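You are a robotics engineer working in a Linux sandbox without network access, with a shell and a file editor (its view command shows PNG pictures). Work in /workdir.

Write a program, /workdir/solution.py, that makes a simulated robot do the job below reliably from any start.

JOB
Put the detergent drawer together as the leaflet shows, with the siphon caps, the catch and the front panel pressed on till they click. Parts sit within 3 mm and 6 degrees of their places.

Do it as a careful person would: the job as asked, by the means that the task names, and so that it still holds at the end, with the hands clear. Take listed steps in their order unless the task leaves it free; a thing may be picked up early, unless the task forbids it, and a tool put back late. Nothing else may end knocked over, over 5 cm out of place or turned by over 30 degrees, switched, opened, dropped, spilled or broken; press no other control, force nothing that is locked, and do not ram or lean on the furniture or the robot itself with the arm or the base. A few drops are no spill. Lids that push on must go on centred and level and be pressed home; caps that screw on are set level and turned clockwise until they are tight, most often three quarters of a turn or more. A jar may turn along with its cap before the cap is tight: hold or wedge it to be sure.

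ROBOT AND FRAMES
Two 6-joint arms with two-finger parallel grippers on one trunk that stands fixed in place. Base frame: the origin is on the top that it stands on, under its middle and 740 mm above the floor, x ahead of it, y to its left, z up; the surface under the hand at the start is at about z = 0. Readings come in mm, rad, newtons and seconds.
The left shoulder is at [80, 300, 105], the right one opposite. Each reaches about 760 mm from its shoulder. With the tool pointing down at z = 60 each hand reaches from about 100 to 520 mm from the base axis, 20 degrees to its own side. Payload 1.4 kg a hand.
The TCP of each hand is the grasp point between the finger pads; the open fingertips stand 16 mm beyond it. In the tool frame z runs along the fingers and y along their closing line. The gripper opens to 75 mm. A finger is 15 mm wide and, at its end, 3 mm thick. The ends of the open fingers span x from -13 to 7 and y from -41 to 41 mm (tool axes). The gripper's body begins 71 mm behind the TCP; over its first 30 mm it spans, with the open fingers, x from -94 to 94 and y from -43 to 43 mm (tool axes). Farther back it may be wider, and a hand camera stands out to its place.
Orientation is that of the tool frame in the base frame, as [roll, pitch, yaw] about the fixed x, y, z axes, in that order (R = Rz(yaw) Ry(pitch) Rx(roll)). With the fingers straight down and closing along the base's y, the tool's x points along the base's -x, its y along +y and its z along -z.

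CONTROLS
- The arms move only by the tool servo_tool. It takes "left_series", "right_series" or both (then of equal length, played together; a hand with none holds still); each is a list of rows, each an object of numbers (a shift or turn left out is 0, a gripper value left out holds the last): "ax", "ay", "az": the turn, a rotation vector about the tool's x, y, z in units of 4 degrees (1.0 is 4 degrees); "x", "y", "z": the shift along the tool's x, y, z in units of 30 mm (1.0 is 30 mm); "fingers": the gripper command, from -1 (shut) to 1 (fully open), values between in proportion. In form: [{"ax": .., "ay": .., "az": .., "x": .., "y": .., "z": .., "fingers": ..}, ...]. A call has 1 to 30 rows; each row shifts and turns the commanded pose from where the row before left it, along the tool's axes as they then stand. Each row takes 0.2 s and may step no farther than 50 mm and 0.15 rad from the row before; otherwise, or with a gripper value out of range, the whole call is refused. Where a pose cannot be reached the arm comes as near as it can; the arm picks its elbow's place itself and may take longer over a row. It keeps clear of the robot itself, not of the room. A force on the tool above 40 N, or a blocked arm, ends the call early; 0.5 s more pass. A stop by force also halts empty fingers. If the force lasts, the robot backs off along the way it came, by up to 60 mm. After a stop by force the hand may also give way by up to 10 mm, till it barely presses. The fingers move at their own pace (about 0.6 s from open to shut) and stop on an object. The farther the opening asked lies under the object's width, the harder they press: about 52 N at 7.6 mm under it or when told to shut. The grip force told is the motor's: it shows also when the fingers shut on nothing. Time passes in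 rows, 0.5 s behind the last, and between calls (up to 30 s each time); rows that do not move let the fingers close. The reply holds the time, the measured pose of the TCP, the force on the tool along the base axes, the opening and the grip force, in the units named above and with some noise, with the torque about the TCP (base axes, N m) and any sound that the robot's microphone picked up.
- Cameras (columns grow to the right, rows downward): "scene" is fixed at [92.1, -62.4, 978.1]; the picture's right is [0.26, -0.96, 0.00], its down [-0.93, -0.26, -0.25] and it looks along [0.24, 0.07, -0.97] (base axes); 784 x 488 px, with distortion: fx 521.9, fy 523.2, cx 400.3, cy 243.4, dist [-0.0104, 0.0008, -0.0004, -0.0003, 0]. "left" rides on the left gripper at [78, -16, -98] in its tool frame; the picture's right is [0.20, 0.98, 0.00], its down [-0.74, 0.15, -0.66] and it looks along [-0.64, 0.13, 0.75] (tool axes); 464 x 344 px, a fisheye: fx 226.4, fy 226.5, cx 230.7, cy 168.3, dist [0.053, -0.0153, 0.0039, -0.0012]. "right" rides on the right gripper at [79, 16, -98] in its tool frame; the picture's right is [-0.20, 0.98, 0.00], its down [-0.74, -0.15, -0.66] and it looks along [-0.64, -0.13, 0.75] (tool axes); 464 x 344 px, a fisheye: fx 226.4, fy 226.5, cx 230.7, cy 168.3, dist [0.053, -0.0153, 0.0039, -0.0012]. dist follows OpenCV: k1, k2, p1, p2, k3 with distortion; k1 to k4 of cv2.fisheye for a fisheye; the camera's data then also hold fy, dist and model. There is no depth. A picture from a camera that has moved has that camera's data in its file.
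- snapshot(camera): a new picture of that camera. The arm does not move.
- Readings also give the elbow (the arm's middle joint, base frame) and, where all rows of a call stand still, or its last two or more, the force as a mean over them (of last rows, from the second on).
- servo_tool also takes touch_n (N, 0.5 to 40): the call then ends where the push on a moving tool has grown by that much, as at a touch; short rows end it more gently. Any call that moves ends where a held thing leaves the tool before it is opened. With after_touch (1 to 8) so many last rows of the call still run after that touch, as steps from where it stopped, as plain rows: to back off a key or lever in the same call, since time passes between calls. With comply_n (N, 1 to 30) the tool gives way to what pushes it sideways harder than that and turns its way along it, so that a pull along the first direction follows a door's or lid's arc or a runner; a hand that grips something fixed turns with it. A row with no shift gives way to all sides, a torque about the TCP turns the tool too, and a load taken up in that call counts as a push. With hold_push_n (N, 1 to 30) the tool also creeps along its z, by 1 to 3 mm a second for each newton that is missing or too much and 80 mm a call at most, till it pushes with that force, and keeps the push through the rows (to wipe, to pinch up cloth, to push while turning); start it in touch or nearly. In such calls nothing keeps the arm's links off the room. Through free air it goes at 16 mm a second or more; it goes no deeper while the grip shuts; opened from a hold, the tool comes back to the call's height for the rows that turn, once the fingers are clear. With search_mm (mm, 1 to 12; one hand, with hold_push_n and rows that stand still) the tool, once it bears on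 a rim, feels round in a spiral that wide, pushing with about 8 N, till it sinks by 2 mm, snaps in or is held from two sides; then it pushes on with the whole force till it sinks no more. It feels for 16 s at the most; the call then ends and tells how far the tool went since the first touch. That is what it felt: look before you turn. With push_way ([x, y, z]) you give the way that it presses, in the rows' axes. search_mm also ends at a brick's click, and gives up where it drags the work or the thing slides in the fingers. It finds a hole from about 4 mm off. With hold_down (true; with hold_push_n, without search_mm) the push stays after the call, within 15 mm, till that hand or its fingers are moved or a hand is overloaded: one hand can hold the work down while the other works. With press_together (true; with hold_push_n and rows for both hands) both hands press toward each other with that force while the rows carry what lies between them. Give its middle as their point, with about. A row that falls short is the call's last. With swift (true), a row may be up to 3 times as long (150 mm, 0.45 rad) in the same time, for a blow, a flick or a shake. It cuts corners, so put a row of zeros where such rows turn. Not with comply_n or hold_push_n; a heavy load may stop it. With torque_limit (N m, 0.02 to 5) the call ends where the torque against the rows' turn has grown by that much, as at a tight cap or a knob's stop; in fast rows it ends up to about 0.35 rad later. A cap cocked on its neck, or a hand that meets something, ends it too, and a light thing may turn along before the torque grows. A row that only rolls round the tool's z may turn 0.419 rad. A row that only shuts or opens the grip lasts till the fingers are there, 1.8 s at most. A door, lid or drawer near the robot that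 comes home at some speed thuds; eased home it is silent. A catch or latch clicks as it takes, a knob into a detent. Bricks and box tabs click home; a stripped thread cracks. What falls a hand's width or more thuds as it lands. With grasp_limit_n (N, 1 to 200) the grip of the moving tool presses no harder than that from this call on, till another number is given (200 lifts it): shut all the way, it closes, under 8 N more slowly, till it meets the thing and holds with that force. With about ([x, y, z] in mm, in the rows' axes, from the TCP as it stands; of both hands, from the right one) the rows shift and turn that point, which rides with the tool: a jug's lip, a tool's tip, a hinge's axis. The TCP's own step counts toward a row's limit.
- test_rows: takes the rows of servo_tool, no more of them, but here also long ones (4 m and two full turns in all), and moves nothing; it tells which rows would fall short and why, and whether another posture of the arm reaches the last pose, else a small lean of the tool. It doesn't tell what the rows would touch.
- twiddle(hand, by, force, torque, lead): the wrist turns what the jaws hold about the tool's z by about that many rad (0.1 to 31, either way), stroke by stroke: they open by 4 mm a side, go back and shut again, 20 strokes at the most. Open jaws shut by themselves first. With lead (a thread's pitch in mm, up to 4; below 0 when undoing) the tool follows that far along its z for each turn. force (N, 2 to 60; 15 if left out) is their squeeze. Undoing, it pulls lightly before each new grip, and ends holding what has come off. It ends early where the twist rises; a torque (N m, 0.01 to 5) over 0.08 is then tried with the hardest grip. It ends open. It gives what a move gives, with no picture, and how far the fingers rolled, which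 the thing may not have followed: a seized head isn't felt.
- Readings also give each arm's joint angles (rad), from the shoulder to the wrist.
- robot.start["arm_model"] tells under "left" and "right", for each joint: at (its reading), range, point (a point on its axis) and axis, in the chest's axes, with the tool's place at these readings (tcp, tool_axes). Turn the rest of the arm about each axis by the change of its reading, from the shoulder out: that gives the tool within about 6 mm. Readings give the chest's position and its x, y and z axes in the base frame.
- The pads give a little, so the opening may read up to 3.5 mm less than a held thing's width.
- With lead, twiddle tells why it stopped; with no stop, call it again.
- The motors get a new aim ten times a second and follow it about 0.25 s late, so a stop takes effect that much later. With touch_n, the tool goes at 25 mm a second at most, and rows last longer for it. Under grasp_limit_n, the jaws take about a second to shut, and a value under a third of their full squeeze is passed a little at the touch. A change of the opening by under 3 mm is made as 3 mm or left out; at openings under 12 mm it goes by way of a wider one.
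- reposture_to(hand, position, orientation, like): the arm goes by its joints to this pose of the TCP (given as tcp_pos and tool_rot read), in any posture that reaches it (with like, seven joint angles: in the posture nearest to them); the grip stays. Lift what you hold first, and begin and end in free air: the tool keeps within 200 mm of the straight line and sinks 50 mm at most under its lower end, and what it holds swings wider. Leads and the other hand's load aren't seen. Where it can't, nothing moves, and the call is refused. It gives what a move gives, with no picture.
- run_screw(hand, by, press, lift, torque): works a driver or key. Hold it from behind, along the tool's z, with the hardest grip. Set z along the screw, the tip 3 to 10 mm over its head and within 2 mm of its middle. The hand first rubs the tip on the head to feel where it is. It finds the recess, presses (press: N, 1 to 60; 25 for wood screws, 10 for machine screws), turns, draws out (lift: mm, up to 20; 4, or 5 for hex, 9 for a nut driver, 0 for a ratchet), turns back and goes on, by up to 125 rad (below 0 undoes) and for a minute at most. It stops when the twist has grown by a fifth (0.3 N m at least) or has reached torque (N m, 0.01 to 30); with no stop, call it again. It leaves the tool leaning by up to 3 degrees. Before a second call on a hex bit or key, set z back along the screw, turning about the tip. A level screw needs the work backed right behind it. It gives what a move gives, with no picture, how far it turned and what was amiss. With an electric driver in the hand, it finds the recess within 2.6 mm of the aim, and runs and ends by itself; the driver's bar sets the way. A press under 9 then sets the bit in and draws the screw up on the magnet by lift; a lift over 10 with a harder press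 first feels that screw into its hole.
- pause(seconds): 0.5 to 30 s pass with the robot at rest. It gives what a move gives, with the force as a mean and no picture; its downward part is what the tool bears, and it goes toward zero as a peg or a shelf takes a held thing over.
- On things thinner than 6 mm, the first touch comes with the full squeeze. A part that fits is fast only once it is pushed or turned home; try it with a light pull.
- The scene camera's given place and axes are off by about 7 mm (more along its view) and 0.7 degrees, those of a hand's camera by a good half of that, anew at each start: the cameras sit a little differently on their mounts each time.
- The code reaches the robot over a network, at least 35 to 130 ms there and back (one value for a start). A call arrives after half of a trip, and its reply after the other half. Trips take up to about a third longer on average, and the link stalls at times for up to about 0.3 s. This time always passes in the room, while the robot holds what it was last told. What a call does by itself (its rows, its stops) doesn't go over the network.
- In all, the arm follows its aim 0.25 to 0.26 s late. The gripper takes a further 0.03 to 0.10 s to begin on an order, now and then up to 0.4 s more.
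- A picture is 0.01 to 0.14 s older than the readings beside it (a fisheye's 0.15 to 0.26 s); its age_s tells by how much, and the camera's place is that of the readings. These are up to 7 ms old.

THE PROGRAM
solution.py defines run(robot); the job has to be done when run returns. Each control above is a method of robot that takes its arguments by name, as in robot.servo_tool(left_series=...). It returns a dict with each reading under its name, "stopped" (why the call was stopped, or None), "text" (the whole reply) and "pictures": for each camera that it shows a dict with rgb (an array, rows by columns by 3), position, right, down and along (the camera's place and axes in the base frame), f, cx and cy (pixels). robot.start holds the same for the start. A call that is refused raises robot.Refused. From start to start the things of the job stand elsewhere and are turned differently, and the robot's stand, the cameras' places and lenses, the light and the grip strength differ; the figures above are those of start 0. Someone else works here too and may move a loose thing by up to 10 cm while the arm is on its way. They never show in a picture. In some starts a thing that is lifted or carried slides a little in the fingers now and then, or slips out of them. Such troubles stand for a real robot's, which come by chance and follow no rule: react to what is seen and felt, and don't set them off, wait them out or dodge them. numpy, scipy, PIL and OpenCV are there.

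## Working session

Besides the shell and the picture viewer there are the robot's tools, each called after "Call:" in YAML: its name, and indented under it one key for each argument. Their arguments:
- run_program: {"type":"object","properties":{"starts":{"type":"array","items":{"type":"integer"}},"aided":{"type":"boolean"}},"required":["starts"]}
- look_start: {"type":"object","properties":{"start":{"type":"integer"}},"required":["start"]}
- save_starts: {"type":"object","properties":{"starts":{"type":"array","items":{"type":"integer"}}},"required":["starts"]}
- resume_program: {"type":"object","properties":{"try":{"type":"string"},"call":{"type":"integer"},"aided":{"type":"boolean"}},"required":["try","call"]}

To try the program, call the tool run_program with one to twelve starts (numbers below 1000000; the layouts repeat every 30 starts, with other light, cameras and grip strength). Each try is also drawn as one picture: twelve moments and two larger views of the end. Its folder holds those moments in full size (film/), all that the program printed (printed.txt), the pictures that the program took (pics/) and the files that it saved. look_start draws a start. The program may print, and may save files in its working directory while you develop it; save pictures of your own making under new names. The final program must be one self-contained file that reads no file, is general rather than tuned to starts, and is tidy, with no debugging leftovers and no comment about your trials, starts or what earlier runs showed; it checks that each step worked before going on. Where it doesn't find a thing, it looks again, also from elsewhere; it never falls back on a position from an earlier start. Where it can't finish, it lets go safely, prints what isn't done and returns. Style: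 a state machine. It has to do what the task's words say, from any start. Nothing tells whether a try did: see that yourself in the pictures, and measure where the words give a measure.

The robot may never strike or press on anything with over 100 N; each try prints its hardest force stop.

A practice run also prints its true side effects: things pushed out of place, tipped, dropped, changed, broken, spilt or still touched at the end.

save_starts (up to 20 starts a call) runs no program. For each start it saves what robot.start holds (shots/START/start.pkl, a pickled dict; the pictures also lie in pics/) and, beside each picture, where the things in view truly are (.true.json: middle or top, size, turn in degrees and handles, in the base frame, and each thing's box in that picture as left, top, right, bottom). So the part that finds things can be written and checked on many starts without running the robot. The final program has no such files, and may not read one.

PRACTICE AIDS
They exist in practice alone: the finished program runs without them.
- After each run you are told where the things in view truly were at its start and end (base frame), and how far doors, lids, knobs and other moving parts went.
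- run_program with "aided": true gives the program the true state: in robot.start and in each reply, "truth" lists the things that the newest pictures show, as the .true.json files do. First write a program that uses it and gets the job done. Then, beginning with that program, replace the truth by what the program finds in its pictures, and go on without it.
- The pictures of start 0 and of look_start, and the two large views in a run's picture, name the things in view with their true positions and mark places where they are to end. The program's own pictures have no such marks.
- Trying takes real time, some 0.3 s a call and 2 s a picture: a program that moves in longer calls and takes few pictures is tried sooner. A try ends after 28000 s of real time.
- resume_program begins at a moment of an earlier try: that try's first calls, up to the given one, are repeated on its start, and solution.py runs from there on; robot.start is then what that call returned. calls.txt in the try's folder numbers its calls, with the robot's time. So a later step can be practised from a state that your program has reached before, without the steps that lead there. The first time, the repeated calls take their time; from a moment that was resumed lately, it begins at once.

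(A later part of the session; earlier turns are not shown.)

```bash
cd /workdir && ls -la . src dev && wc -l src/*.py && cat src/a_geom.py src/b_arm.py
```

```text
.:
total 56
drwxr-xr-x  9 agent agent  4096 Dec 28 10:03 .
drwxr-xr-x 22 root  root   4096 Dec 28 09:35 ..
drwxr-xr-x  2 agent agent  4096 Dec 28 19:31 dev
drwxr-xr-x  2 agent agent  4096 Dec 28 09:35 pics
drwxr-xr-x 16 agent agent  4096 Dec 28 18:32 runs
drwxr-xr-x 32 agent agent  4096 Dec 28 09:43 shots
-rw-r--r--  1 agent agent 17494 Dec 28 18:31 solution.py
drwxr-xr-x  2 agent agent  4096 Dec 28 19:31 src
drwxr-xr-x  3 agent agent  4096 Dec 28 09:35 start0
drwxr-xr-x  2 agent agent  4096 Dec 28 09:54 view

dev:
total 220
drwxr-xr-x 2 agent agent 4096 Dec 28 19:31 .
drwxr-xr-x 9 agent agent 4096 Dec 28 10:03 ..
-rw-r--r-- 1 agent agent 1912 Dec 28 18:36 a1.py
-rwxr-xr-x 1 agent agent  217 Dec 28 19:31 build.sh
-rw-r--r-- 1 agent agent 2095 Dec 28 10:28 c1.py
-rw-r--r-- 1 agent agent 1234 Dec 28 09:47 cam.py
-rw-r--r-- 1 agent agent 1107 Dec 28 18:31 dry.py
-rw-r--r-- 1 agent agent 1747 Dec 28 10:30 f1.py
-rw-r--r-- 1 agent agent 1245 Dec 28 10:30 f2.py
-rw-r--r-- 1 agent agent 2400 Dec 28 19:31 fake.py
-rw-r--r-- 1 agent agent 2106 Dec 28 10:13 fing.py
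-rw-r--r-- 1 agent agent  834 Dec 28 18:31 guard.py
-rw-r--r-- 1 agent agent 1387 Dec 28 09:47 kin.py
-rw-r--r-- 1 agent agent  602 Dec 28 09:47 leaf.py
-rw-r--r-- 1 agent agent 1483 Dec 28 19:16 lib.py
-rw-r--r-- 1 agent agent  629 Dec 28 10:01 m1.py
-rw-r--r-- 1 agent agent 2056 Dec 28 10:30 models.py
-rw-r--r-- 1 agent agent  798 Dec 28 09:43 mont.py
-rw-r--r-- 1 agent agent  852 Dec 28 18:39 p1.py
-rw-r--r-- 1 agent agent 1273 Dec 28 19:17 p2.py
-rw-r--r-- 1 agent agent  798 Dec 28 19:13 p3.py
-rw-r--r-- 1 agent agent 1249 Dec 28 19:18 p4.py
-rw-r--r-- 1 agent agent 1060 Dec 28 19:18 p5.py
-rw-r--r-- 1 agent agent 1272 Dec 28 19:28 q1.py
-rw-r--r-- 1 agent agent 1060 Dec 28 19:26 q2.py
-rw-r--r-- 1 agent agent 2230 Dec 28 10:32 s1.py
-rw-r--r-- 1 agent agent  862 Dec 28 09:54 sheet.py
-rw-r--r-- 1 agent agent  514 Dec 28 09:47 t1.py
-rw-r--r-- 1 agent agent 2254 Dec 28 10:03 t2.pkl
-rw-r--r-- 1 agent agent  637 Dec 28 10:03 t2.py
-rw-r--r-- 1 agent agent 1340 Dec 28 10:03 t3.py
-rw-r--r-- 1 agent agent  892 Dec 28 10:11 t4.py
-rw-r--r-- 1 agent agent  898 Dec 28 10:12 t5.py
-rw-r--r-- 1 agent agent 3531 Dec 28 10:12 t6.py
-rw-r--r-- 1 agent agent 8545 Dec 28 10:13 t7.pkl
-rw-r--r-- 1 agent agent 1531 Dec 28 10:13 t7.py
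-rw-r--r-- 1 agent agent  951 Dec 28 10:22 t8.py
-rw-r--r-- 1 agent agent 4875 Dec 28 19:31 trace.py
-rw-r--r-- 1 agent agent 7369 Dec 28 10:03 trk.py
-rw-r--r-- 1 agent agent 1071 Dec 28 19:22 truthw.py
-rw-r--r-- 1 agent agent  514 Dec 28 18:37 v1.py
-rw-r--r-- 1 agent agent 2555 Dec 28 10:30 vis.py
-rw-r--r-- 1 agent agent  724 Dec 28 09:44 x1.py
-rw-r--r-- 1 agent agent 2244 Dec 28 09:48 x2.py
-rw-r--r-- 1 agent agent 1129 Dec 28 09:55 x3.py
-rw-r--r-- 1 agent agent 1920 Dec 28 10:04 x4.py
-rw-r--r-- 1 agent agent 1306 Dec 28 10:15 x5.py
-rw-r--r-- 1 agent agent 1745 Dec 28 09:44 xlib.py
-rw-r--r-- 1 agent agent 1324 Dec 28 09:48 xlib2.py
-rw-r--r-- 1 agent agent  746 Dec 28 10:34 y1.py
-rw-r--r-- 1 agent agent 1955 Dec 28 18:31 y2.py

src:
total 108
drwxr-xr-x 2 agent agent  4096 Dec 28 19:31 .
drwxr-xr-x 9 agent agent  4096 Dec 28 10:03 ..
-rw-r--r-- 1 agent agent  4997 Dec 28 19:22 a_geom.py
-rw-r--r-- 1 agent agent  5925 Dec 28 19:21 b_arm.py
-rw-r--r-- 1 agent agent  4621 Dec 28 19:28 c_parts.py
-rw-r--r-- 1 agent agent 13452 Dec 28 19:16 d_vision.py
-rw-r--r-- 1 agent agent  4836 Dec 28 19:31 e_motion.py
-rw-r--r-- 1 agent agent 20233 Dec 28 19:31 f_belief.py
-rw-r--r-- 1 agent agent 15777 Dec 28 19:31 g_plan.py
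-rw-r--r-- 1 agent agent 14345 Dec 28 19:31 h_job.py
  157 src/a_geom.py
  142 src/b_arm.py
   81 src/c_parts.py
  251 src/d_vision.py
  102 src/e_motion.py
  402 src/f_belief.py
  263 src/g_plan.py
  335 src/h_job.py
 1733 total
import functools
import itertools

import cv2
import numpy as np
from scipy.spatial import ConvexHull, cKDTree
from scipy.spatial.transform import Rotation

# ---------------------------------------------------------------- geometry

EX, EY, EZ = np.eye(3)
DEG = np.pi / 180


def unit(v):
    v = np.asarray(v, float)
    return v / (np.linalg.norm(v, axis=-1, keepdims=True) + 1e-12)


def grid(*values):
    return list(itertools.product(*values))


def turn(vector):
    """Rotation matrix of a rotation vector."""
    return cv2.Rodrigues(np.asarray(vector, float))[0]


def turn_of(matrix):
    """Rotation vector of a rotation matrix."""
    return Rotation.from_matrix(matrix).as_rotvec()


def pose(R=None, p=(0, 0, 0)):
    T = np.eye(4)
    if R is not None:
        T[:3, :3] = R
    T[:3, 3] = p
    return T


def inv(T):
    return pose(T[:3, :3].T, -T[:3, :3].T @ T[:3, 3])


def apply(T, points):
    return np.asarray(points) @ T[:3, :3].T + T[:3, 3]


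def apply_each(poses, points):
    return points @ poses[..., :3, :3].swapaxes(-1, -2) + poses[..., None, :3, 3]


def nudge(v):
    """Pose of a six-vector: shift in mm, then turn in rad."""
    return pose(turn(v[3:]), v[:3])


def offset(T):
    """Six-vector of a pose."""
    return np.r_[T[:3, 3], turn_of(T[:3, :3])]


def shifted(T, shift):
    return pose(None, shift) @ T


def skew(v):
    return np.array([[0, -v[2], v[1]], [v[2], 0, -v[0]], [-v[1], v[0], 0]])


def adjoint(T):
    """Carries six-vectors from a pose's own axes to the frame that it is given in."""
    R = T[:3, :3]
    return np.block([[R, skew(T[:3, 3]) @ R], [np.zeros((3, 3)), R]])


def spread(mm, degrees):
    """Covariance of a six-vector."""
    return np.diag(np.r_[np.ones(3) * mm, np.ones(3) * degrees * DEG] ** 2)


def about(axis, degrees):
    return turn(np.asarray(axis) * degrees * DEG)


class Solid:
    """Convex hull of points, with its face planes and its edges."""

    def __init__(self, points):
        points = np.asarray(points, float)
        hull = ConvexHull(points)
        self.corners = points[hull.vertices]
        self.planes = np.unique(hull.equations.round(5), axis=0)
        self.edges = []
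        for i, neighbours in enumerate(hull.neighbors):
            for k, j in enumerate(neighbours):
                first, second = hull.equations[i, :3], hull.equations[j, :3]
                if i < j and first @ second < 0.9999:
                    a, b = points[np.delete(hull.simplices[i], k)]
                    self.edges.append((a, b, first, second))

    def distance(self, points):
        """Signed distance to the surface; a little too small off the corners."""
        return (points @ self.planes[:, :3].T + self.planes[:, 3]).max(-1)

    def hides(self, eye, points, margin=0.0):
        """Whether the solid, grown by the margin, lies between the eye and each point."""
        height = (self.planes[:, :3] @ eye + self.planes[:, 3] - margin)[:, None]
        rate = self.planes[:, :3] @ (points - eye).T + 1e-9
        t = -height / rate
        enter = np.where(rate < 0, t, 0).max(0)
        leave = np.where(rate >= 0, t, 1).min(0)
        return np.maximum(enter, 0) < np.minimum(leave, 1)


def box(x0, x1, y0, y1, z0, z1):
    return Solid(grid((x0, x1), (y0, y1), (z0, z1)))


def drum(z0, r0, z1, r1, x=0.0):
    angles = np.arange(24) * np.pi / 12
    return Solid([(x + r * np.cos(a), r * np.sin(a), z) for z, r in ((z0, r0), (z1, r1)) for a in angles])


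class Shape:
    """Union of solids, with sample points along its creases and rounded sides."""

    def __init__(self, solids, step=2.5):
        self.solids = solids
        self.corners = np.vstack([s.corners for s in solids])
        self.hull = Solid(self.corners)
        self.low, self.high = self.corners.min(0), self.corners.max(0)
        self.middle = (self.low + self.high) / 2
        self.radius = np.linalg.norm(self.high - self.low) / 2
        rows = []
        for solid in solids:
            for a, b, first, second in solid.edges:
                count = max(1, round(np.linalg.norm(b - a) / step))
                rows += [(a + (b - a) * (i + 0.5) / count, (b - a) / count, first, second) for i in range(count)]
        point, along, first, second = np.array(rows).transpose(1, 0, 2)
        sharp = (first * second).sum(1) < 0.8
        apart, outward = unit(first - second), unit(first + second)
        bare = np.all([self.distance(point + 0.1 * v) > 0.002 for v in (outward, apart, -apart)], axis=0)
        self.point, self.along, self.first, self.second, self.sharp = (
            a[bare] for a in (point, along, first, second, sharp))

    def distance(self, points):
        return np.min([s.distance(points) for s in self.solids], axis=0)

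    def hides(self, eye, points, margin=0.0):
        hidden = self.hull.hides(eye, points, margin)
        if hidden.any():
            hidden[hidden] = np.any([s.hides(eye, points[hidden], margin) for s in self.solids], axis=0)
        return hidden


# ---------------------------------------------------------------- the arms

HANDS = ("left", "right")
SIDE = {"left": 1, "right": -1}
LOWEST = np.array([-2.58, -1.536, 0.035, -1.536, 0.035, -2.059])
HIGHEST = np.array([3.02, 2.059, 3.054, 1.536, 3.107, 2.059])
SHOULDER, UPPER_ARM, WRIST = 20.0, 264.0, 74.0
FOREARM = np.array([-60.0, 0, 245])
TOOL = np.array([44.5, 0, 165.7])
PAD = np.array([-2.0, 0, 8])
BALL = 42.0
OPEN = 75
PARKED = np.array([0, -0.35, 1.25, 1.25, 1.57, 0])


def foot(hand):
    return np.array([60.0, 300 * SIDE[hand], 105])


def rolls(axis, angles):
    """Rotation matrices about one coordinate axis."""
    i, j = (axis + 1) % 3, (axis + 2) % 3
    R = np.zeros(np.shape(angles) + (3, 3))
    R[..., axis, axis] = 1
    R[..., i, i] = R[..., j, j] = np.cos(angles)
    R[..., j, i] = np.sin(angles)
    R[..., i, j] = -R[..., j, i]
    return R


def chain(hand, q):
    """Tool poses for joint angles, with the places of shoulder, elbow, forearm's end and wrist."""
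    s = SIDE[hand]
    R = rolls(2, -s * q[..., 0])
    places = [foot(hand) + R[..., 0] * SHOULDER]
    for j, link in ((1, UPPER_ARM * EZ), (2, FOREARM), (3, WRIST * EZ)):
        R = R @ rolls(1, q[..., j])
        places.append(places[-1] + R @ link)
    T = np.zeros(q.shape[:-1] + (4, 4))
    T[..., :3, :3] = R @ rolls(0, -s * (q[..., 4] - np.pi / 2)) @ rolls(2, -s * q[..., 5])
    T[..., :3, 3] = places[-1] + T[..., :3, :3] @ TOOL
    T[..., 3, 3] = 1
    return T, places


def forward(hand, q):
    return chain(hand, q)[0]


def inverse(hand, T):
    """Joint angles for tool poses; out of range where a pose is too far."""
    s = SIDE[hand]
    wrist = T[..., :3, 3] - T[..., :3, :3] @ TOOL - foot(hand)
    bearing = np.arctan2(wrist[..., 1], wrist[..., 0])
    M = rolls(2, -bearing) @ T[..., :3, :3]
    pitch = np.arctan2(M[..., 0, 2], M[..., 2, 2]) % (2 * np.pi)
    out = np.hypot(wrist[..., 0], wrist[..., 1]) - SHOULDER - WRIST * np.sin(pitch)
    up = wrist[..., 2] - WRIST * np.cos(pitch)
    lower = np.linalg.norm(FOREARM)
    cosine = (out ** 2 + up ** 2 - UPPER_ARM ** 2 - lower ** 2) / (2 * UPPER_ARM * lower)
    bend = np.arccos(np.clip(cosine, -1, 1))
    shoulder = np.arctan2(out, up) - np.arctan2(lower * np.sin(bend), UPPER_ARM + lower * np.cos(bend))
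    elbow = np.where(cosine < 0.97, bend + np.arctan2(-FOREARM[0], FOREARM[2]), -1)
    return np.stack([-s * bearing, shoulder, elbow, pitch - shoulder - elbow,
                     np.pi / 2 + s * np.arcsin(np.clip(M[..., 1, 2], -1, 1)),
                     -s * np.arctan2(M[..., 1, 0], M[..., 1, 1])], -1)


def leeway(q):
    """How far the joints are from their stops."""
    return np.minimum(q - LOWEST, HIGHEST - q).min(-1)


def jacobian(hand, q):
    """Motion of the tool, in its own axes, for each joint."""
    back = inv(forward(hand, q))
    return np.array([offset(back @ T) for T in forward(hand, q + 1e-5 * np.eye(6))]).T / 1e-5


def drawn_mount(hand):
    """The hand camera in the tool frame, as built."""
    s = SIDE[hand]
    left, _, right = np.linalg.svd([[0.203 * s, -0.7386, -0.643], [0.9792, 0.153 * s, 0.1334 * s], [0, -0.6566, 0.7542]])
    return pose(left @ right, [78.6, -16.3 * s, -98.1])


# Corners of one finger: x, distance from its gripping face, z.
FINGER_END = np.array([(6.5, 0, 16), (-5.4, 0, 16), (6.5, 2.4, 16), (-5.4, 2.4, 16), (-19, 0, 0), (-19, 2.4, 0),
                       (6.5, 0, -11.4), (6.5, 7.2, -11.4), (-26.9, 0, -11.4), (-26.9, 3.9, -11.4)])
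FINGER_MIDDLE = np.vstack([FINGER_END[-4:], [(-48, 0, -42), (-48, 8, -42), (6.5, 19, -40), (6.5, 0, -40)]])
FINGER_ROOT = np.array([(-48, 0, -42), (-48, 8, -42), (6.5, 19, -40), (6.5, 0, -40),
                        (6.5, 0, -71), (6.5, 23, -71), (-94, 0, -71), (-94, 16, -71)])


def finger_solids(corners, width):
    return [Solid((corners + EY * width / 2) * [1, side, 1]) for side in (-1, 1)]


@functools.lru_cache(None)
def gripper(width):
    body = [box(-88, 7, -45, 45, -96, -69), drum(-166, 30, -96, 30, -TOOL[0])]
    return Shape([s for part in (FINGER_END, FINGER_MIDDLE, FINGER_ROOT) for s in finger_solids(part, width)] + body, 50)


@functools.lru_cache(None)
def finger_ends(width):
    return Shape(finger_solids(FINGER_END, width) + finger_solids(FINGER_MIDDLE, width), 2)


def along_edges(solids, step):
    return np.vstack([np.linspace(a, b, int(np.linalg.norm(b - a) / step) + 2) for s in solids for a, b, _, _ in s.edges])


def thinned(points, step):
    return points[np.unique((points / step).round(), axis=0, return_index=True)[1]]


@functools.lru_cache(None)
def tip_points(width):
    """Points on the fingers' ends, which may come close to things."""
    points = thinned(along_edges(finger_solids(FINGER_END, width) + finger_solids(FINGER_MIDDLE, width), 3), 2.5)
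    return points[(points[:, 2] > -24) & (np.abs(points[:, 2] + 11.4) > 1)]


@functools.lru_cache(None)
def body_points(hand, width):
    """Points on the rest of the gripper and on its camera."""
    fingers = thinned(along_edges(finger_solids(FINGER_MIDDLE, width) + finger_solids(FINGER_ROOT, width), 12), 10)
    plate = grid((-88, -64, -40, -16, 7), (-45, -22, 0, 22, 45), (-96, -71))
    camera = drawn_mount(hand)[:3, 3] + grid((-14, 2, 18), (-16, 0, 16), (-20, 14))
    stalk = np.linspace((0, 0, -105), drawn_mount(hand)[:3, 3] - 7 * EZ, 6)
    return np.vstack([fingers[fingers[:, 2] < -28], plate, camera, stalk])


def arm_balls(hand, q):
    """Middles of balls, BALL in radius, that cover the arm from its shoulder to the gripper's body."""
    T, (shoulder, elbow, forearm, wrist) = chain(hand, q)
    links = [(shoulder, elbow, 5), (elbow, forearm, 5), (forearm, wrist, 2), (wrist, wrist + 55 * T[..., :3, 2], 2)]
    motor = wrist + 60 * np.cross(rolls(2, -SIDE[hand] * q[..., 0])[..., 1], unit(forearm - wrist))
    return np.stack([a + (b - a) * (i + 1) / n for a, b, n in links for i in range(n)] + [motor], -2)
```

```bash
cd /workdir && cat src/c_parts.py src/e_motion.py
```

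```text
# ---------------------------------------------------------------- the parts

# Hue in degrees and strength of each colour; white things have none.
PINK, YELLOW, GREEN, BLUE, ORANGE, BROWN = (-16, 0.27), (48.5, 0.68), (137, 0.33), (-146, 0.6), (26.5, 0.82), (33.5, 0.38)
RIM = 46.0
FLOOR = 3.0
UPRIGHT = np.eye(3)
HALF_TURN = (0, 180)
ANY_TURN = tuple(range(0, 360, 15))


def drawer_shape():
    walls = [(-72, 72, -120, -116.6), (-65, 65, -116.6, -100.5), (-65, -62.5, -100.5, 120), (62.5, 65, -100.5, 120),
             (-62.5, 62.5, 117.5, 120), (3.5, 10.5, -100.5, 117.5), (10.5, 62.5, -22.5, -4.3), (10.5, 62.5, 57.7, 65.9),
             (-62.5, 3.5, -52.5, -49.4), (-62.5, -55.5, -100.5, -52.5), (-3.5, 3.5, -100.5, -52.5)]
    socket = [(23.1, 25.6, 73.8, 110.5), (47.3, 49.9, 73.8, 110.5), (25.6, 47.3, 73.8, 76.4), (25.6, 47.3, 108, 110.5)]
    guides = [(x, x + 5, y, y + 2.55) for x in (-62.5, -1.5) for y in (-0.3, 7.9, 59.9, 68.2)]
    return Shape([box(*w, 0, RIM) for w in walls + socket + guides] + [box(-62.5, 62.5, -100.5, 117.5, 0, FLOOR)])


def panel_shape():
    hooks = [box(s * x0, s * x1, y0, 10.3, 0, 45.6) for s in (-1, 1) for x0, x1, y0 in ((72.8, 77.7, 0), (66.4, 72.8, 5.6))]
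    return Shape([box(-84.8, 84.8, -18.2, 0, 0, 71.7), box(-59.6, 59.6, 0, 5.1, 46.3, 51.4)] + hooks)


def cup_shape(half, stem):
    x, y = 22.25, half - 2.75
    walls = [(-25, -x, -half, half), (x, 25, -half, half), (-x, x, -half, -y), (-x, x, y, half)]
    solids = [box(*w, 0, 55.8) for w in walls] + [box(-x, x, -y, y, 0, 2.5)]
    return Shape(solids + ([drum(2.5, 4.05, 44.4, 4.05), drum(44.4, 4.05, 46, 2.6)] if stem else []))


def leaflet_shape():
    return Shape([Solid([(x, y, z) for x in (-210, 210) for y, z in ((0, 0), (141, 265), (142, 264), (1, 0))])], 8)


class Kind:
    """A sort of thing. Its frame has its origin under its middle as it stands upright.

    rests: how it may lie on the table; turns: turns about its z that leave it the same;
    pinches: places to grip it, as closing axis, width, points for the pads' middles, and a handicap;
    enough: how much of it a picture has to show.
    """

    def __init__(self, shape, colour, rests=(UPRIGHT,), turns=(0,), pinches=(), enough=0.8):
        self.shape, self.colour, self.pinches, self.enough = shape, colour, pinches, enough
        self.lumps = [thinned(along_edges([s], 30), 4) for s in (shape.solids if colour == BLUE else [shape.hull])]
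        self.turns = [pose(about(EZ, a)) for a in turns]
        self.rests = [pose(R, np.r_[-(R @ shape.middle)[:2], -(shape.corners @ R[2]).min()]) for R in rests]
        self.surface = thinned(along_edges([shape.hull], 12), 8)


def cup_kind(half, colour, stem):
    heights = [59, 57, 55, 48, 36]
    pinches = [(0, 50, grid([0], [0, 12 - half, half - 12], heights), 0)]
    pinches += [(1, 2 * half, grid([0, -13, 13], [0], heights), 0)] * (half <= 30)
    pinches += [(0, 3, grid([-23.6, 23.6], [0], [56, 50]), 1.5), (1, 3, grid([0], [1.4 - half, half - 1.4], [56, 50]), 1)] * stem
    return Kind(cup_shape(half, stem), colour, (UPRIGHT, about(EX, 90), about(EY, 90), about(EX, 180)), HALF_TURN, pinches)


DRAWER = Kind(drawer_shape(), None)
LEAFLET = Kind(leaflet_shape(), None, enough=0.3)
STAND = Kind(Shape([box(-40, 40, 2.5, 25, 0, 21), box(-40, 40, -25, -2.5, 0, 21), box(-40, 40, -2.5, 2.5, 0, 6)]), BROWN, turns=HALF_TURN, enough=0.55)
PANEL = Kind(panel_shape(), None, (UPRIGHT, about(EX, 90)), (0,),
             [(1, 18.2, grid([0, -20, 20, -40, 40], [-9.1], [62, 64, 66]), 0),
              (0, 11.3, grid([-72, 72], [10, 11, 12, 13, 14], [28, 38]), 0)])
CATCH = Kind(Shape([box(-10, 10, -15, 15, 0, 27.2)], 1.5), ORANGE, (UPRIGHT, about(EY, 90), about(EX, 90), about(EX, 180)),
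             HALF_TURN, [(0, 20, grid([0], [0, -5, 5], [31, 29, 27, 22, 14, 5]), 0),
                         (1, 30, grid([0, -4, 4, -8, 8], [0], [31, 29, 27, 24, 20, 14, 5]), 0)])
GATE = Kind(Shape([box(-32, 32, -1.8, 1.8, 0, 49.6), box(-17.7, 17.7, -5.6, 5.6, 47.5, 61.8)], 2), BLUE,
            (about(EX, 85.3),), HALF_TURN, [(1, 12, grid([0], [0], [58, 60, 62]), 0), (0, 36, grid([0], [0, -4, -8, 4, 8], [58, 61]), 0)])
BASKET = cup_kind(23, GREEN, False)
BLEACH = cup_kind(30, YELLOW, True)
SOFTENER = cup_kind(38, PINK, True)
CAP = Kind(Shape([drum(0, 11.3, 13.5, 8.9), drum(13.5, 8.9, 49, 8.9), drum(49, 14.7, 51.9, 14.7), drum(51.9, 7.7, 67, 7.7)], 2),
           BLUE, (UPRIGHT, about(EX, 85.8)), ANY_TURN, [(0, 16, grid([0], [0, -3, 3], [62, 64, 66]), 0), (0, 18, grid([0], [0, -3, 3], [26, 36]), 0)])

# Where the gate stands in its stand.
SLOT = pose(None, (0, 0, 6))


# ---------------------------------------------------------------- moving an arm

SAG = np.array([-1.5, -2.5, 10, -2.5, -1.5, -1.5]) / 1000  # rad by which the joints rest off their aim
PLAY = np.array([7.5, 25.5, 19.5, 12.5, 12.5, 12.5]) / 1000  # rad that friction keeps them short of it
RUN_UP = np.array([14, 16, 16, 14, 10, 12]) / 1000
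STIFFNESS = np.array([80, 80, 80, 10, 10, 10]) * 1000.0  # N mm per rad


class Halted(Exception):
    """A move ended early."""


def row_between(a, b):
    step = offset(inv(a) @ b) / np.r_[[30] * 3, [4 * DEG] * 3]
    return dict(zip(("x", "y", "z", "ax", "ay", "az"), step.tolist()))


class Drive:
    """Moves an arm along joint paths, leading each joint by the play that its friction gives it."""

    def __init__(self, robot, hand):
        self.robot, self.hand = robot, hand
        self.take(robot.start)
        self.aim, self.aim_known = self.q.copy(), True
        self.lead, self.way = -SAG, np.zeros(6)
        self.heard = ""

    def take(self, reply):
        self.reply = reply
        R = Rotation.from_euler("xyz", reply[self.hand + "_tool_rot"]).as_matrix()
        self.q = inverse(self.hand, pose(R, reply[self.hand + "_tcp_pos"]))
        self.width = reply[self.hand + "_gripper_width"]

    def send(self, rows, **options):
        for i in range(0, len(rows), 30):
            self.take(self.robot.servo_tool(**{self.hand + "_series": rows[i:i + 30]}, **options))
            text = self.reply["text"]
            self.heard += " ".join(line for line in text.lower().splitlines() if "sound" in line)
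            if options or self.reply["stopped"] or "out of reach" in text or "would meet" in text:
                self.aim, self.aim_known, self.way = self.q - SAG, False, np.zeros(6)
                if not options:
                    raise Halted(self.reply["stopped"] or "the arm fell short")

    def play(self, aims, width=None):
        """Takes the aim through these joint angles, each in a row of its own or in several."""
        rows = []
        for aim in np.clip(aims, LOWEST + 0.01, HIGHEST - 0.01):
            count, excess = 0, 2
            while excess > 1:
                count = max(count + 1, int(count * excess))
                poses = forward(self.hand, np.linspace(self.aim, aim, count + 1))
                steps = np.array([offset(inv(a) @ b) for a, b in zip(poses, poses[1:])])
                excess = max(np.linalg.norm(steps[:, :3], axis=1).max() / 45, np.linalg.norm(steps[:, 3:], axis=1).max() / 0.145)
            rows += [row_between(a, b) for a, b in zip(poses, poses[1:])]
            self.aim = aim
        if width is not None:
            rows[0].update(grip_row(width))
        self.send(rows + [{}])

    def reset_aim(self):
        """In free air, makes the aim a known one again."""
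        T = forward(self.hand, self.q - SAG)
        self.take(self.robot.reposture_to(hand=self.hand, position=T[:3, 3].tolist(), like=self.reply[self.hand + "_joint angles"],
                                          orientation=Rotation.from_matrix(T[:3, :3]).as_euler("xyz").tolist()))
        self.aim, self.aim_known, self.lead = inverse(self.hand, T), True, -SAG

    def follow(self, path, width=None):
        """Goes through joint angles, taking up the play where a joint turns back."""
        aims, before = [], self.q
        for q in path:
            if np.abs(q - before).max() < 1e-9 and aims:
                continue
            way = np.where(np.abs(q - before) > 0.001, np.sign(q - before), self.way)
            if not aims and np.abs(q - before).max() < 0.05:
                aims.append(before + self.lead + way * PLAY * 0.8)
            self.lead = (self.lead + SAG) * np.exp(-np.linalg.norm(q - before) / 0.6) - SAG
            aims.append(q + self.lead + way * PLAY * 0.8)
            self.way, before = way, q
        self.play(aims, width)

    def approach(self, q, run_up):
        """Comes slowly to these angles over a run-up for each joint, so that it can be done alike again."""
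        way = np.sign(run_up)
        self.play([q - run_up + self.lead - way * PLAY] * 2 + list(np.linspace(q - run_up, q, 6) + self.lead + way * PLAY))
        self.lead, self.way = self.lead + np.clip(q - self.q, -0.03, 0.03), way

    def glide(self, path):
        """Goes on through joint angles with the lead that the last approach found."""
        self.play(np.asarray(path) + self.lead + self.way * PLAY)

    def bending(self, point, force):
        """How far the aim has to lie ahead for this force, in the tool's axes, at this point of the tool."""
        return jacobian(self.hand, self.q).T @ np.r_[force, np.cross(point, force)] / STIFFNESS

    def fingers(self, width):
        self.send([grip_row(width), {}])


def grip_row(width):
    return {"fingers": float(np.clip(width / 37.6 - 1, -1, 1))}
```

```bash
cd /workdir && cat src/f_belief.py
```

```text
# ---------------------------------------------------------------- what is where

STATES = 126
DRIFT = 0.005  # rad by which a joint's reading is off, beyond its steady error
LINKS = [Shape([drum(0, 36, length, 36)], 50) for length in (UPPER_ARM, 252, WRIST)]


class Belief:
    """One Kalman filter over the arms' reading errors and the poses of the cameras and the things."""

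    def __init__(self):
        self.cov = np.zeros((STATES, STATES))
        self.members, self.used = [], 0

    def join(self, member, count):
        self.members.append(member)
        self.used += count
        return slice(self.used - count, self.used)

    def transform(self, rows, slopes):
        """Replaces some states by sums of all."""
        self.cov[rows] = slopes @ self.cov
        self.cov[:, rows] = self.cov @ slopes.T

    def update(self, slopes, information, pull):
        """Takes in a measurement of slopes @ state, given as its information and information times residual."""
        gain = self.cov @ slopes.T @ np.linalg.inv(np.eye(len(slopes)) + information @ slopes @ self.cov @ slopes.T)
        step = gain @ pull
        self.cov -= gain @ information @ slopes @ self.cov
        self.cov = (self.cov + self.cov.T) / 2
        for member in self.members:
            member.correct(step[member.rows])


class Frame:
    """An uncertain pose within another frame."""

    def __init__(self, belief, parent, place, cov):
        self.belief, self.rows = belief, belief.join(self, 6)
        self.put(parent, place, cov)

    def put(self, parent, place, cov):
        self.parent, self.pose = parent, place
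        self.belief.cov[self.rows] = self.belief.cov[:, self.rows] = 0
        self.loosen(cov)

    def move_to(self, parent):
        """Hands the frame over to another parent, where it is."""
        self.pose, slopes = self.within(parent) if parent else (self.world(), self.motion())
        self.parent = parent
        self.belief.transform(self.rows, slopes)

    def loosen(self, cov):
        self.belief.cov[self.rows, self.rows] += cov

    def correct(self, step):
        self.pose = self.pose @ nudge(step)

    def world(self):
        return self.parent.world() @ self.pose if self.parent else self.pose

    def motion(self):
        """How the frame moves, in its own axes, with the filter's states."""
        slopes = adjoint(inv(self.pose)) @ self.parent.motion() if self.parent else np.zeros((6, STATES))
        slopes[:, self.rows] += np.eye(6)
        return slopes

    def within(self, other):
        """The pose in another frame, and how that moves with the states."""
        T = inv(other.world()) @ self.world()
        return T, self.motion() - adjoint(inv(T)) @ other.motion()


class Arm(Drive):
    """An arm whose true joint angles are its readings plus a steady and a drifting error."""

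    def __init__(self, robot, hand, belief):
        self.belief, self.rows = belief, belief.join(self, 12)
        self.errors, self.q = np.zeros(12), None
        belief.cov[self.rows, self.rows] = np.diag(np.r_[[0.03] * 6, [DRIFT] * 6] ** 2)
        self.tool = Frame(belief, self, np.eye(4), spread(1.5, 0.4))
        self.camera = Frame(belief, self.tool, drawn_mount(hand), spread(4, 0.4))
        super().__init__(robot, hand)

    def take(self, reply):
        before = self.q
        super().take(reply)
        if before is not None:
            kept = np.exp(-np.linalg.norm(self.q - before) / 1.5 - 0.03)
            rows = slice(self.rows.start + 6, self.rows.stop)
            self.errors[6:] *= kept
            self.belief.cov[rows] *= kept
            self.belief.cov[:, rows] *= kept
            self.belief.cov[rows, rows] += np.eye(6) * DRIFT ** 2 * (1 - kept ** 2)

    def correct(self, step):
        self.errors += step

    def error(self):
        return self.errors[:6] + self.errors[6:]

    def world(self):
        return forward(self.hand, self.q + self.error())

    def motion(self):
        slopes = np.zeros((6, STATES))
        slopes[:, self.rows] = np.tile(jacobian(self.hand, self.q + self.error()), 2)
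        return slopes

    def joints_for(self, T):
        """The readings at which the tool truly has these poses."""
        return inverse(self.hand, T @ inv(self.tool.pose)) - self.error()

    def tool_at(self, q):
        return forward(self.hand, q + self.error()) @ self.tool.pose

    def run_up(self, T):
        """Joint steps over which the tool comes down to this pose, each long enough to take up the gears' slack."""
        q = self.joints_for(T)
        for height in (8, 12, 16, 20):
            down = (self.joints_for(shifted(T, -4 * EZ)) - q) * height / 4
            steps = np.where(down < 0, -1, 1) * np.maximum(np.abs(down), RUN_UP)
            if self.tool_at(q - steps)[2, 3] > T[2, 3] + 6:
                break
        return steps

    def screens(self, margin):
        """The arm's shapes, with their poses and margins, as they hide things from a camera."""
        places = chain(self.hand, self.q + self.error())[1]
        links = [pose(Rotation.align_vectors([unit(b - a)], [EZ])[0].as_matrix(), a) for a, b in zip(places, places[1:])]
        return [(gripper(round(self.width)), self.tool.world(), margin)] + [(s, T, 4) for s, T in zip(LINKS, links)]


class Thing(Frame):
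    """A part, or something else on the table. Its parent is what it stands in or is held by."""

    def __init__(self, belief, name, kind):
        super().__init__(belief, None, np.eye(4), 0)
        self.name, self.kind = name, kind
        self.known = self.fitted = self.handled = False
        self.score = self.look = 0

    def middle(self):
        return apply(self.world(), self.kind.shape.middle)

    def lay(self, place, mm, degrees):
        """Takes it to rest on the table at this pose."""
        self.put(None, place, on_table(place, self.kind, mm, degrees))
        self.known = True

    def rides_on(self, other):
        return self.parent is other or isinstance(self.parent, Thing) and self.parent.rides_on(other)

    def held(self):
        return self.parent is not None and not isinstance(self.parent, Thing)

    def unsettle(self, mm, degrees):
        """Allows that it has slid: in the fingers, in its seat or on the table."""
        if self.held():
            A = adjoint(inv(self.pose) @ pose(None, PAD))
            self.loosen(A @ spread(mm * np.array([1, 0.1, 1]), degrees * np.array([0.3, 1, 0.3])) @ A.T)
        else:
            self.loosen(spread(mm, degrees) if self.parent else on_table(self.world(), self.kind, mm, degrees, 0))

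    def pinch(self, arm, grasp):
        """Takes it into the fingers, which centre it and turn it to their faces."""
        self.move_to(arm.tool)
        point, normal = apply(grasp, PAD), self.pose[:3, :3] @ grasp[:3, 1]
        squared = pose(Rotation.align_vectors([EY], [normal])[0].as_matrix() @ self.pose[:3, :3])
        self.pose = shifted(squared, apply(self.pose, point) * [1, 0, 1] - apply(squared, point))
        A = adjoint(inv(self.pose) @ pose(None, PAD))
        slopes = np.zeros((6, STATES))
        slopes[:, self.rows] = A @ np.diag([1, 0, 1, 0, 1, 0]) @ np.linalg.inv(A)
        self.belief.transform(self.rows, slopes)
        self.loosen(A @ spread([0.7, 0.4, 0.7], [1, 1.5, 1]) @ A.T)
        self.handled, self.fitted = True, False


def on_table(T, kind, mm, degrees, uneven=1):
    """Covariance of a pose that may slide and turn on the table."""
    A = adjoint(inv(T) @ pose(None, apply(T, kind.shape.middle)))
    return A @ spread([mm, mm, 0.2 * uneven], [0.1 * uneven, 0.1 * uneven, degrees]) @ A.T


def apart(kind, a, b):
    """How far the corners of a thing lie apart at two poses, at its best turn."""
    return min(np.linalg.norm(apply(a @ S, kind.surface) - apply(b, kind.surface), axis=1).max() for S in kind.turns)


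def levelled(kind, T, rest):
    """The pose on the table nearest to this one in which a thing rests like that."""
    M = T[:3, :3] @ rest[:3, :3].T
    flat = pose(turn(np.arctan2(M[1, 0] - M[0, 1], M[0, 0] + M[1, 1]) * EZ)) @ rest
    return shifted(flat, (apply(T, kind.shape.middle) - apply(flat, kind.shape.middle)) * [1, 1, 0])


def passing(kind):
    """The share of its edges that a thing has to match."""
    return 0.45 if kind in (DRAWER, STAND) else 0.5


class World:
    """The things on the table, found and followed in the cameras' pictures."""

    def __init__(self, robot):
        self.robot, self.belief = robot, Belief()
        self.arms = [Arm(robot, hand, self.belief) for hand in HANDS]
        self.overhead = Frame(self.belief, None, View(robot.start["pictures"]["scene"]).told, spread(8, 0.7))
        kinds = {"drawer": DRAWER, "leaflet": LEAFLET, "panel": PANEL, "softener cup": SOFTENER, "bleach cup": BLEACH,
                 "basket": BASKET, "catch": CATCH, "stand": STAND, "gate": GATE, "first cap": CAP, "second cap": CAP}
        self.things = {name: Thing(self.belief, name, kind) for name, kind in kinds.items()}
        self.drawer, self.stand, self.gate = (self.things[name] for name in ("drawer", "stand", "gate"))
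        self.gate.put(self.stand, SLOT, spread([3, 1, 0.3], [3, 0.3, 1]))
        self.looks = 0
        for arm in self.arms:
            self.view = View(robot.start["pictures"][arm.hand])
            self.see_fingers(arm)

    def known(self, but=None):
        return [t for t in self.things.values() if t.known and t is not but]

    def other(self, arm):
        return self.arms[arm is self.arms[0]]

    def load(self, arm):
        """Points on what an arm holds, in the tool's frame."""
        return next((apply(t.pose, t.kind.surface) for t in self.things.values() if t.parent is arm.tool), None)

    def look(self, arm=None, only=None):
        """Takes a picture and brings the belief up to date, on all things or only on the drawer and these."""
        name = arm.hand if arm else "scene"
        self.view = View(self.robot.snapshot(camera=name)["pictures"][name])
        self.camera = arm.camera if arm else self.overhead
        self.looks += 1
        things = [t for t in self.things.values() if t is not self.drawer and (only is None or t in only)]
        eye = self.camera.world()[:3, 3]
        order = sorted(things, key=lambda t: np.linalg.norm(t.middle() - eye) / t.kind.shape.radius * (1 + 9 * (t.kind is LEAFLET)))
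        if not (self.drawer.known and self.follow(self.drawer)):
            self.seek(self.drawer)
        missed = [t for t in order if t.known and not self.follow(t)]
        for thing in things:
            lost = not thing.known or thing in missed and not self.follow(thing)
            if lost and not thing.fitted and not thing.held() and self.steady():
                self.seek(thing)

    def seen(self, thing):
        return thing.known and thing.look == self.looks

    def steady(self):
        """Whether the camera's pose beside the drawer is known well."""
        slopes = self.camera.within(self.drawer)[1][3:]
        return self.drawer.known and np.trace(slopes @ self.belief.cov @ slopes.T) < (2.5 * DEG) ** 2

    def screens(self, thing, place):
        """All that may hide a thing at this pose: shapes, their poses and margins."""
        shapes = [s for arm in self.arms for s in arm.screens(0.3 if thing.parent is arm.tool else 1.5)]
        for other in self.things.values():
            if other.rides_on(thing):
                shapes.append((other.kind.shape, place @ inv(thing.world()) @ other.world(), 0.3))
            elif other.known and other is not thing:
                shapes.append((other.kind.shape, other.world(), 0.3 if thing.rides_on(other) else 0.8))
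        return shapes

    def sight(self, thing, T, cov):
        camera = self.camera.world()
        up = (camera @ T)[2, :3] if thing.kind is not LEAFLET else unit([0, -0.88, 0.47])
        screens = [(shape, inv(camera) @ place, margin) for shape, place, margin in self.screens(thing, camera @ T)]
        return Sighting(self.view, thing.kind.shape, thing.kind.colour, T, cov, up, screens)

    def fuse(self, sighting, frame, camera, shape):
        """Takes a sighting into the filter, allowing for errors that all its edges share."""
        T, slopes = frame.within(camera)
        mm = 0.001 * np.linalg.norm(apply(T, shape.middle))
        A = adjoint(pose(None, shape.middle))
        damping = np.linalg.inv(np.eye(6) + sighting.information @ A @ spread(mm, mm / shape.radius / DEG) @ A.T)
        information = damping @ sighting.information
        pull = damping @ (sighting.pull + sighting.information @ offset(inv(T) @ sighting.pose))
        expected = information + information @ slopes @ self.belief.cov @ slopes.T @ information
        self.surprise = pull @ np.linalg.solve(expected + 1e-6 * np.diag(np.diag(expected)) + 1e-9 * np.eye(6), pull)
        if isinstance(frame, Thing) and self.surprise > 30:
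            frame.unsettle(3, 100 / shape.radius)
        self.belief.update(slopes, information, pull)

    def see_fingers(self, arm):
        T, slopes = arm.tool.within(arm.camera)
        shape = finger_ends(75)
        sighting = Sighting(self.view, shape, DARK, T, slopes @ self.belief.cov @ slopes.T + spread(0.3, 0.01), -EZ)
        if sighting.score > 0.4:
            self.fuse(sighting, arm.tool, arm.camera, shape)

    def follow(self, thing):
        """Fits a thing near where it is thought to be; false if the picture should show it there but doesn't."""
        T, slopes = thing.within(self.camera)
        shape = thing.kind.shape
        distance = np.linalg.norm(apply(T, shape.middle))
        if self.seen(thing) or shape.radius / distance * self.view.focal[0] < 7:
            return True
        cov = slopes @ self.belief.cov @ slopes.T
        if thing is not self.drawer and not thing.held() and not self.steady():
            return True
        sighting = self.sight(thing, T, cov * 1.5 + spread(0.2, 0.2))
        if sighting.length < 40 or sighting.seen < 0.2:
            return True
        if sighting.score < 0.6 and (thing.parent or thing.handled):
            sighting = max(sighting, self.sight(thing, T, cov + spread(3, 5)), key=lambda s: s.score)
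        thing.score = sighting.score
        if sighting.score > passing(thing.kind):
            self.fuse(sighting, thing, self.camera, shape)
            thing.look = self.looks
        return self.seen(thing) or sighting.seen < 0.4

    def uncovered(self, thing):
        """The pixels in which a thing may be sought: not the robot's, the leaflet's, or those of its like."""
        view, camera = self.view, self.camera.world()
        uv = np.stack(np.meshgrid(*[np.arange(1.5, n, 4) for n in view.light.shape[::-1]]), -1)
        rays = view.rays(uv).reshape(-1, 3) @ camera[:3, :3].T
        ends = camera[:3, 3] + rays * (camera[2, 3] / np.maximum(-rays[:, 2], 0.05))[:, None]
        free = np.ones(len(ends), bool)
        covers = [s for arm in self.arms for s in arm.screens(3)]
        covers += [(t.kind.shape.hull, t.world(), 8 if t.kind is LEAFLET else 3) for t in self.known(thing)
                   if (t.kind.colour == thing.kind.colour or t.kind is LEAFLET) and not t.rides_on(thing)]
        for shape, T, margin in covers:
            free &= ~shape.hides(apply(inv(T), camera[:3, 3]), apply(inv(T), ends), margin)
        free = cv2.resize(free.reshape(uv.shape[:2]).astype(np.float32), view.light.shape[::-1]) > 0.5
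        if thing.kind.colour in (BROWN, None):
            free &= cv2.dilate(view.share(BLUE), np.ones((3, 3), np.uint8)) < 0.5
        return (free * view.usable).astype(np.float32)

    def ground(self, uv, height):
        """Where the rays through pixels meet a level."""
        camera = self.camera.world()
        rays = self.view.rays(uv) @ camera[:3, :3].T
        return camera[:3, 3] + rays * ((camera[2, 3] - height) / np.maximum(-rays[..., 2], 0.05))[..., None]

    def seeds(self, kind, share):
        """Places on the table where the picture has much of a colour."""
        if kind is LEAFLET:
            return np.array(grid(range(430, 680, 60), range(-420, 321, 60), [0]), float)
        rows, columns = np.nonzero(cv2.erode((share > 0.5).astype(np.uint8), np.ones((3, 3), np.uint8)))
        places = self.ground(np.c_[columns, rows], kind.shape.middle[2]) * [1, 1, 0]
        front, side = (560, 560) if kind is DRAWER else (680, 760)
        places = places[(places[:, 0] > -20) & (places[:, 0] < front) & (np.abs(places[:, 1]) < side)]
        seeds = []
        while len(places) > 8 and len(seeds) < 12:
            near = np.linalg.norm(places[::len(places) // 100 + 1, None, :2] - places[:, :2], axis=2) < kind.shape.radius * 0.8
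            seeds.append(places[near[near.sum(1).argmax()]].mean(0))
            places = places[np.linalg.norm(places - seeds[-1], axis=1) > kind.shape.radius * 0.8]
        return np.array(seeds)

    def guesses(self, thing, share, free):
        """Poses on the table at which a thing's silhouette suits the picture, the best first, each with its rest."""
        kind, view, back = thing.kind, self.view, inv(self.camera.world())
        found = []
        rests = kind.rests if thing.handled else kind.rests[:2 if kind in (PANEL, CATCH, CAP) else 1]
        for seed, rest in itertools.product(self.seeds(kind, share * free), rests):
            upright = abs(rest[2, 2]) > 0.9
            period = 15 if kind is CAP and upright else 180 if upright and len(kind.turns) > 1 else 360
            for yaw in (-97, -90, -83) if kind is LEAFLET else range(0, period, 15):
                T = pose(about(EZ, yaw), seed) @ rest
                middle = apply(T, kind.shape.middle)
                local = apply(back, middle)
                size = kind.shape.radius / np.linalg.norm(local) * view.focal[0]
                if 7 < size < 260 and local[2] > 0.3 * np.linalg.norm(local):
                    score, shift = contrast(view, kind, back @ T, share, free, int(min(size * 0.6, 14 if kind is LEAFLET else 40)))
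                    if score > 0.3:
                        found.append((score, shifted(T, self.ground(view.project(local) + shift, middle[2]) - middle), rest))
        best = []
        for score, T, rest in sorted(found, key=lambda f: -f[0])[:60]:
            same = (other_rest is rest and apart(kind, T, other) < 0.6 * kind.shape.radius for _, other, other_rest in best)
            if len(best) < 8 and (not best or score > 0.7 * best[0][0]) and not any(same):
                best.append((score, T, rest))
        return best

    def seek(self, thing):
        """Looks for a thing anywhere in the picture."""
        kind, camera = thing.kind, self.camera
        if thing.parent is self.stand and not thing.handled:
            thing.known = self.stand.known
            return thing.known and self.follow(thing)
        if kind is CAP and not (self.gate.known or self.gate.handled):
            return
        share, free = self.view.share(kind.colour), self.uncovered(thing)
        results = []
        for score, T, rest in self.guesses(thing, share, free):
            guess = inv(camera.world()) @ T
            slopes = adjoint(inv(guess)) @ camera.motion()
            loose = on_table(T, kind, 20, 4) if kind is LEAFLET else on_table(T, kind, 2 + 0.05 * kind.shape.radius, 6)
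            sighting = self.sight(thing, guess, loose + slopes @ self.belief.cov @ slopes.T * (0.05 if self.steady() else 0.5))
            score = contrast(self.view, kind, sighting.pose, share, free, 0)[0]
            if sighting.score > passing(kind) and sighting.seen > 0.5 and score > (0.3 if kind in (DRAWER, LEAFLET) else 0.55):
                results.append((sighting.score + score, rest, sighting))
                if kind is DRAWER and sighting.score > 0.7:
                    break
        if results:
            _, rest, sighting = max(results, key=lambda r: r[0])
            thing.lay(levelled(kind, camera.world() @ sighting.pose, rest), 60, 20)
            self.fuse(sighting, thing, camera, kind.shape)
            thing.score, thing.look = sighting.score, self.looks
        elif thing.known and kind not in (DRAWER, LEAFLET):
            thing.known = contrast(self.view, kind, thing.within(camera)[0], share, free, 3)[0] > 0.25
```

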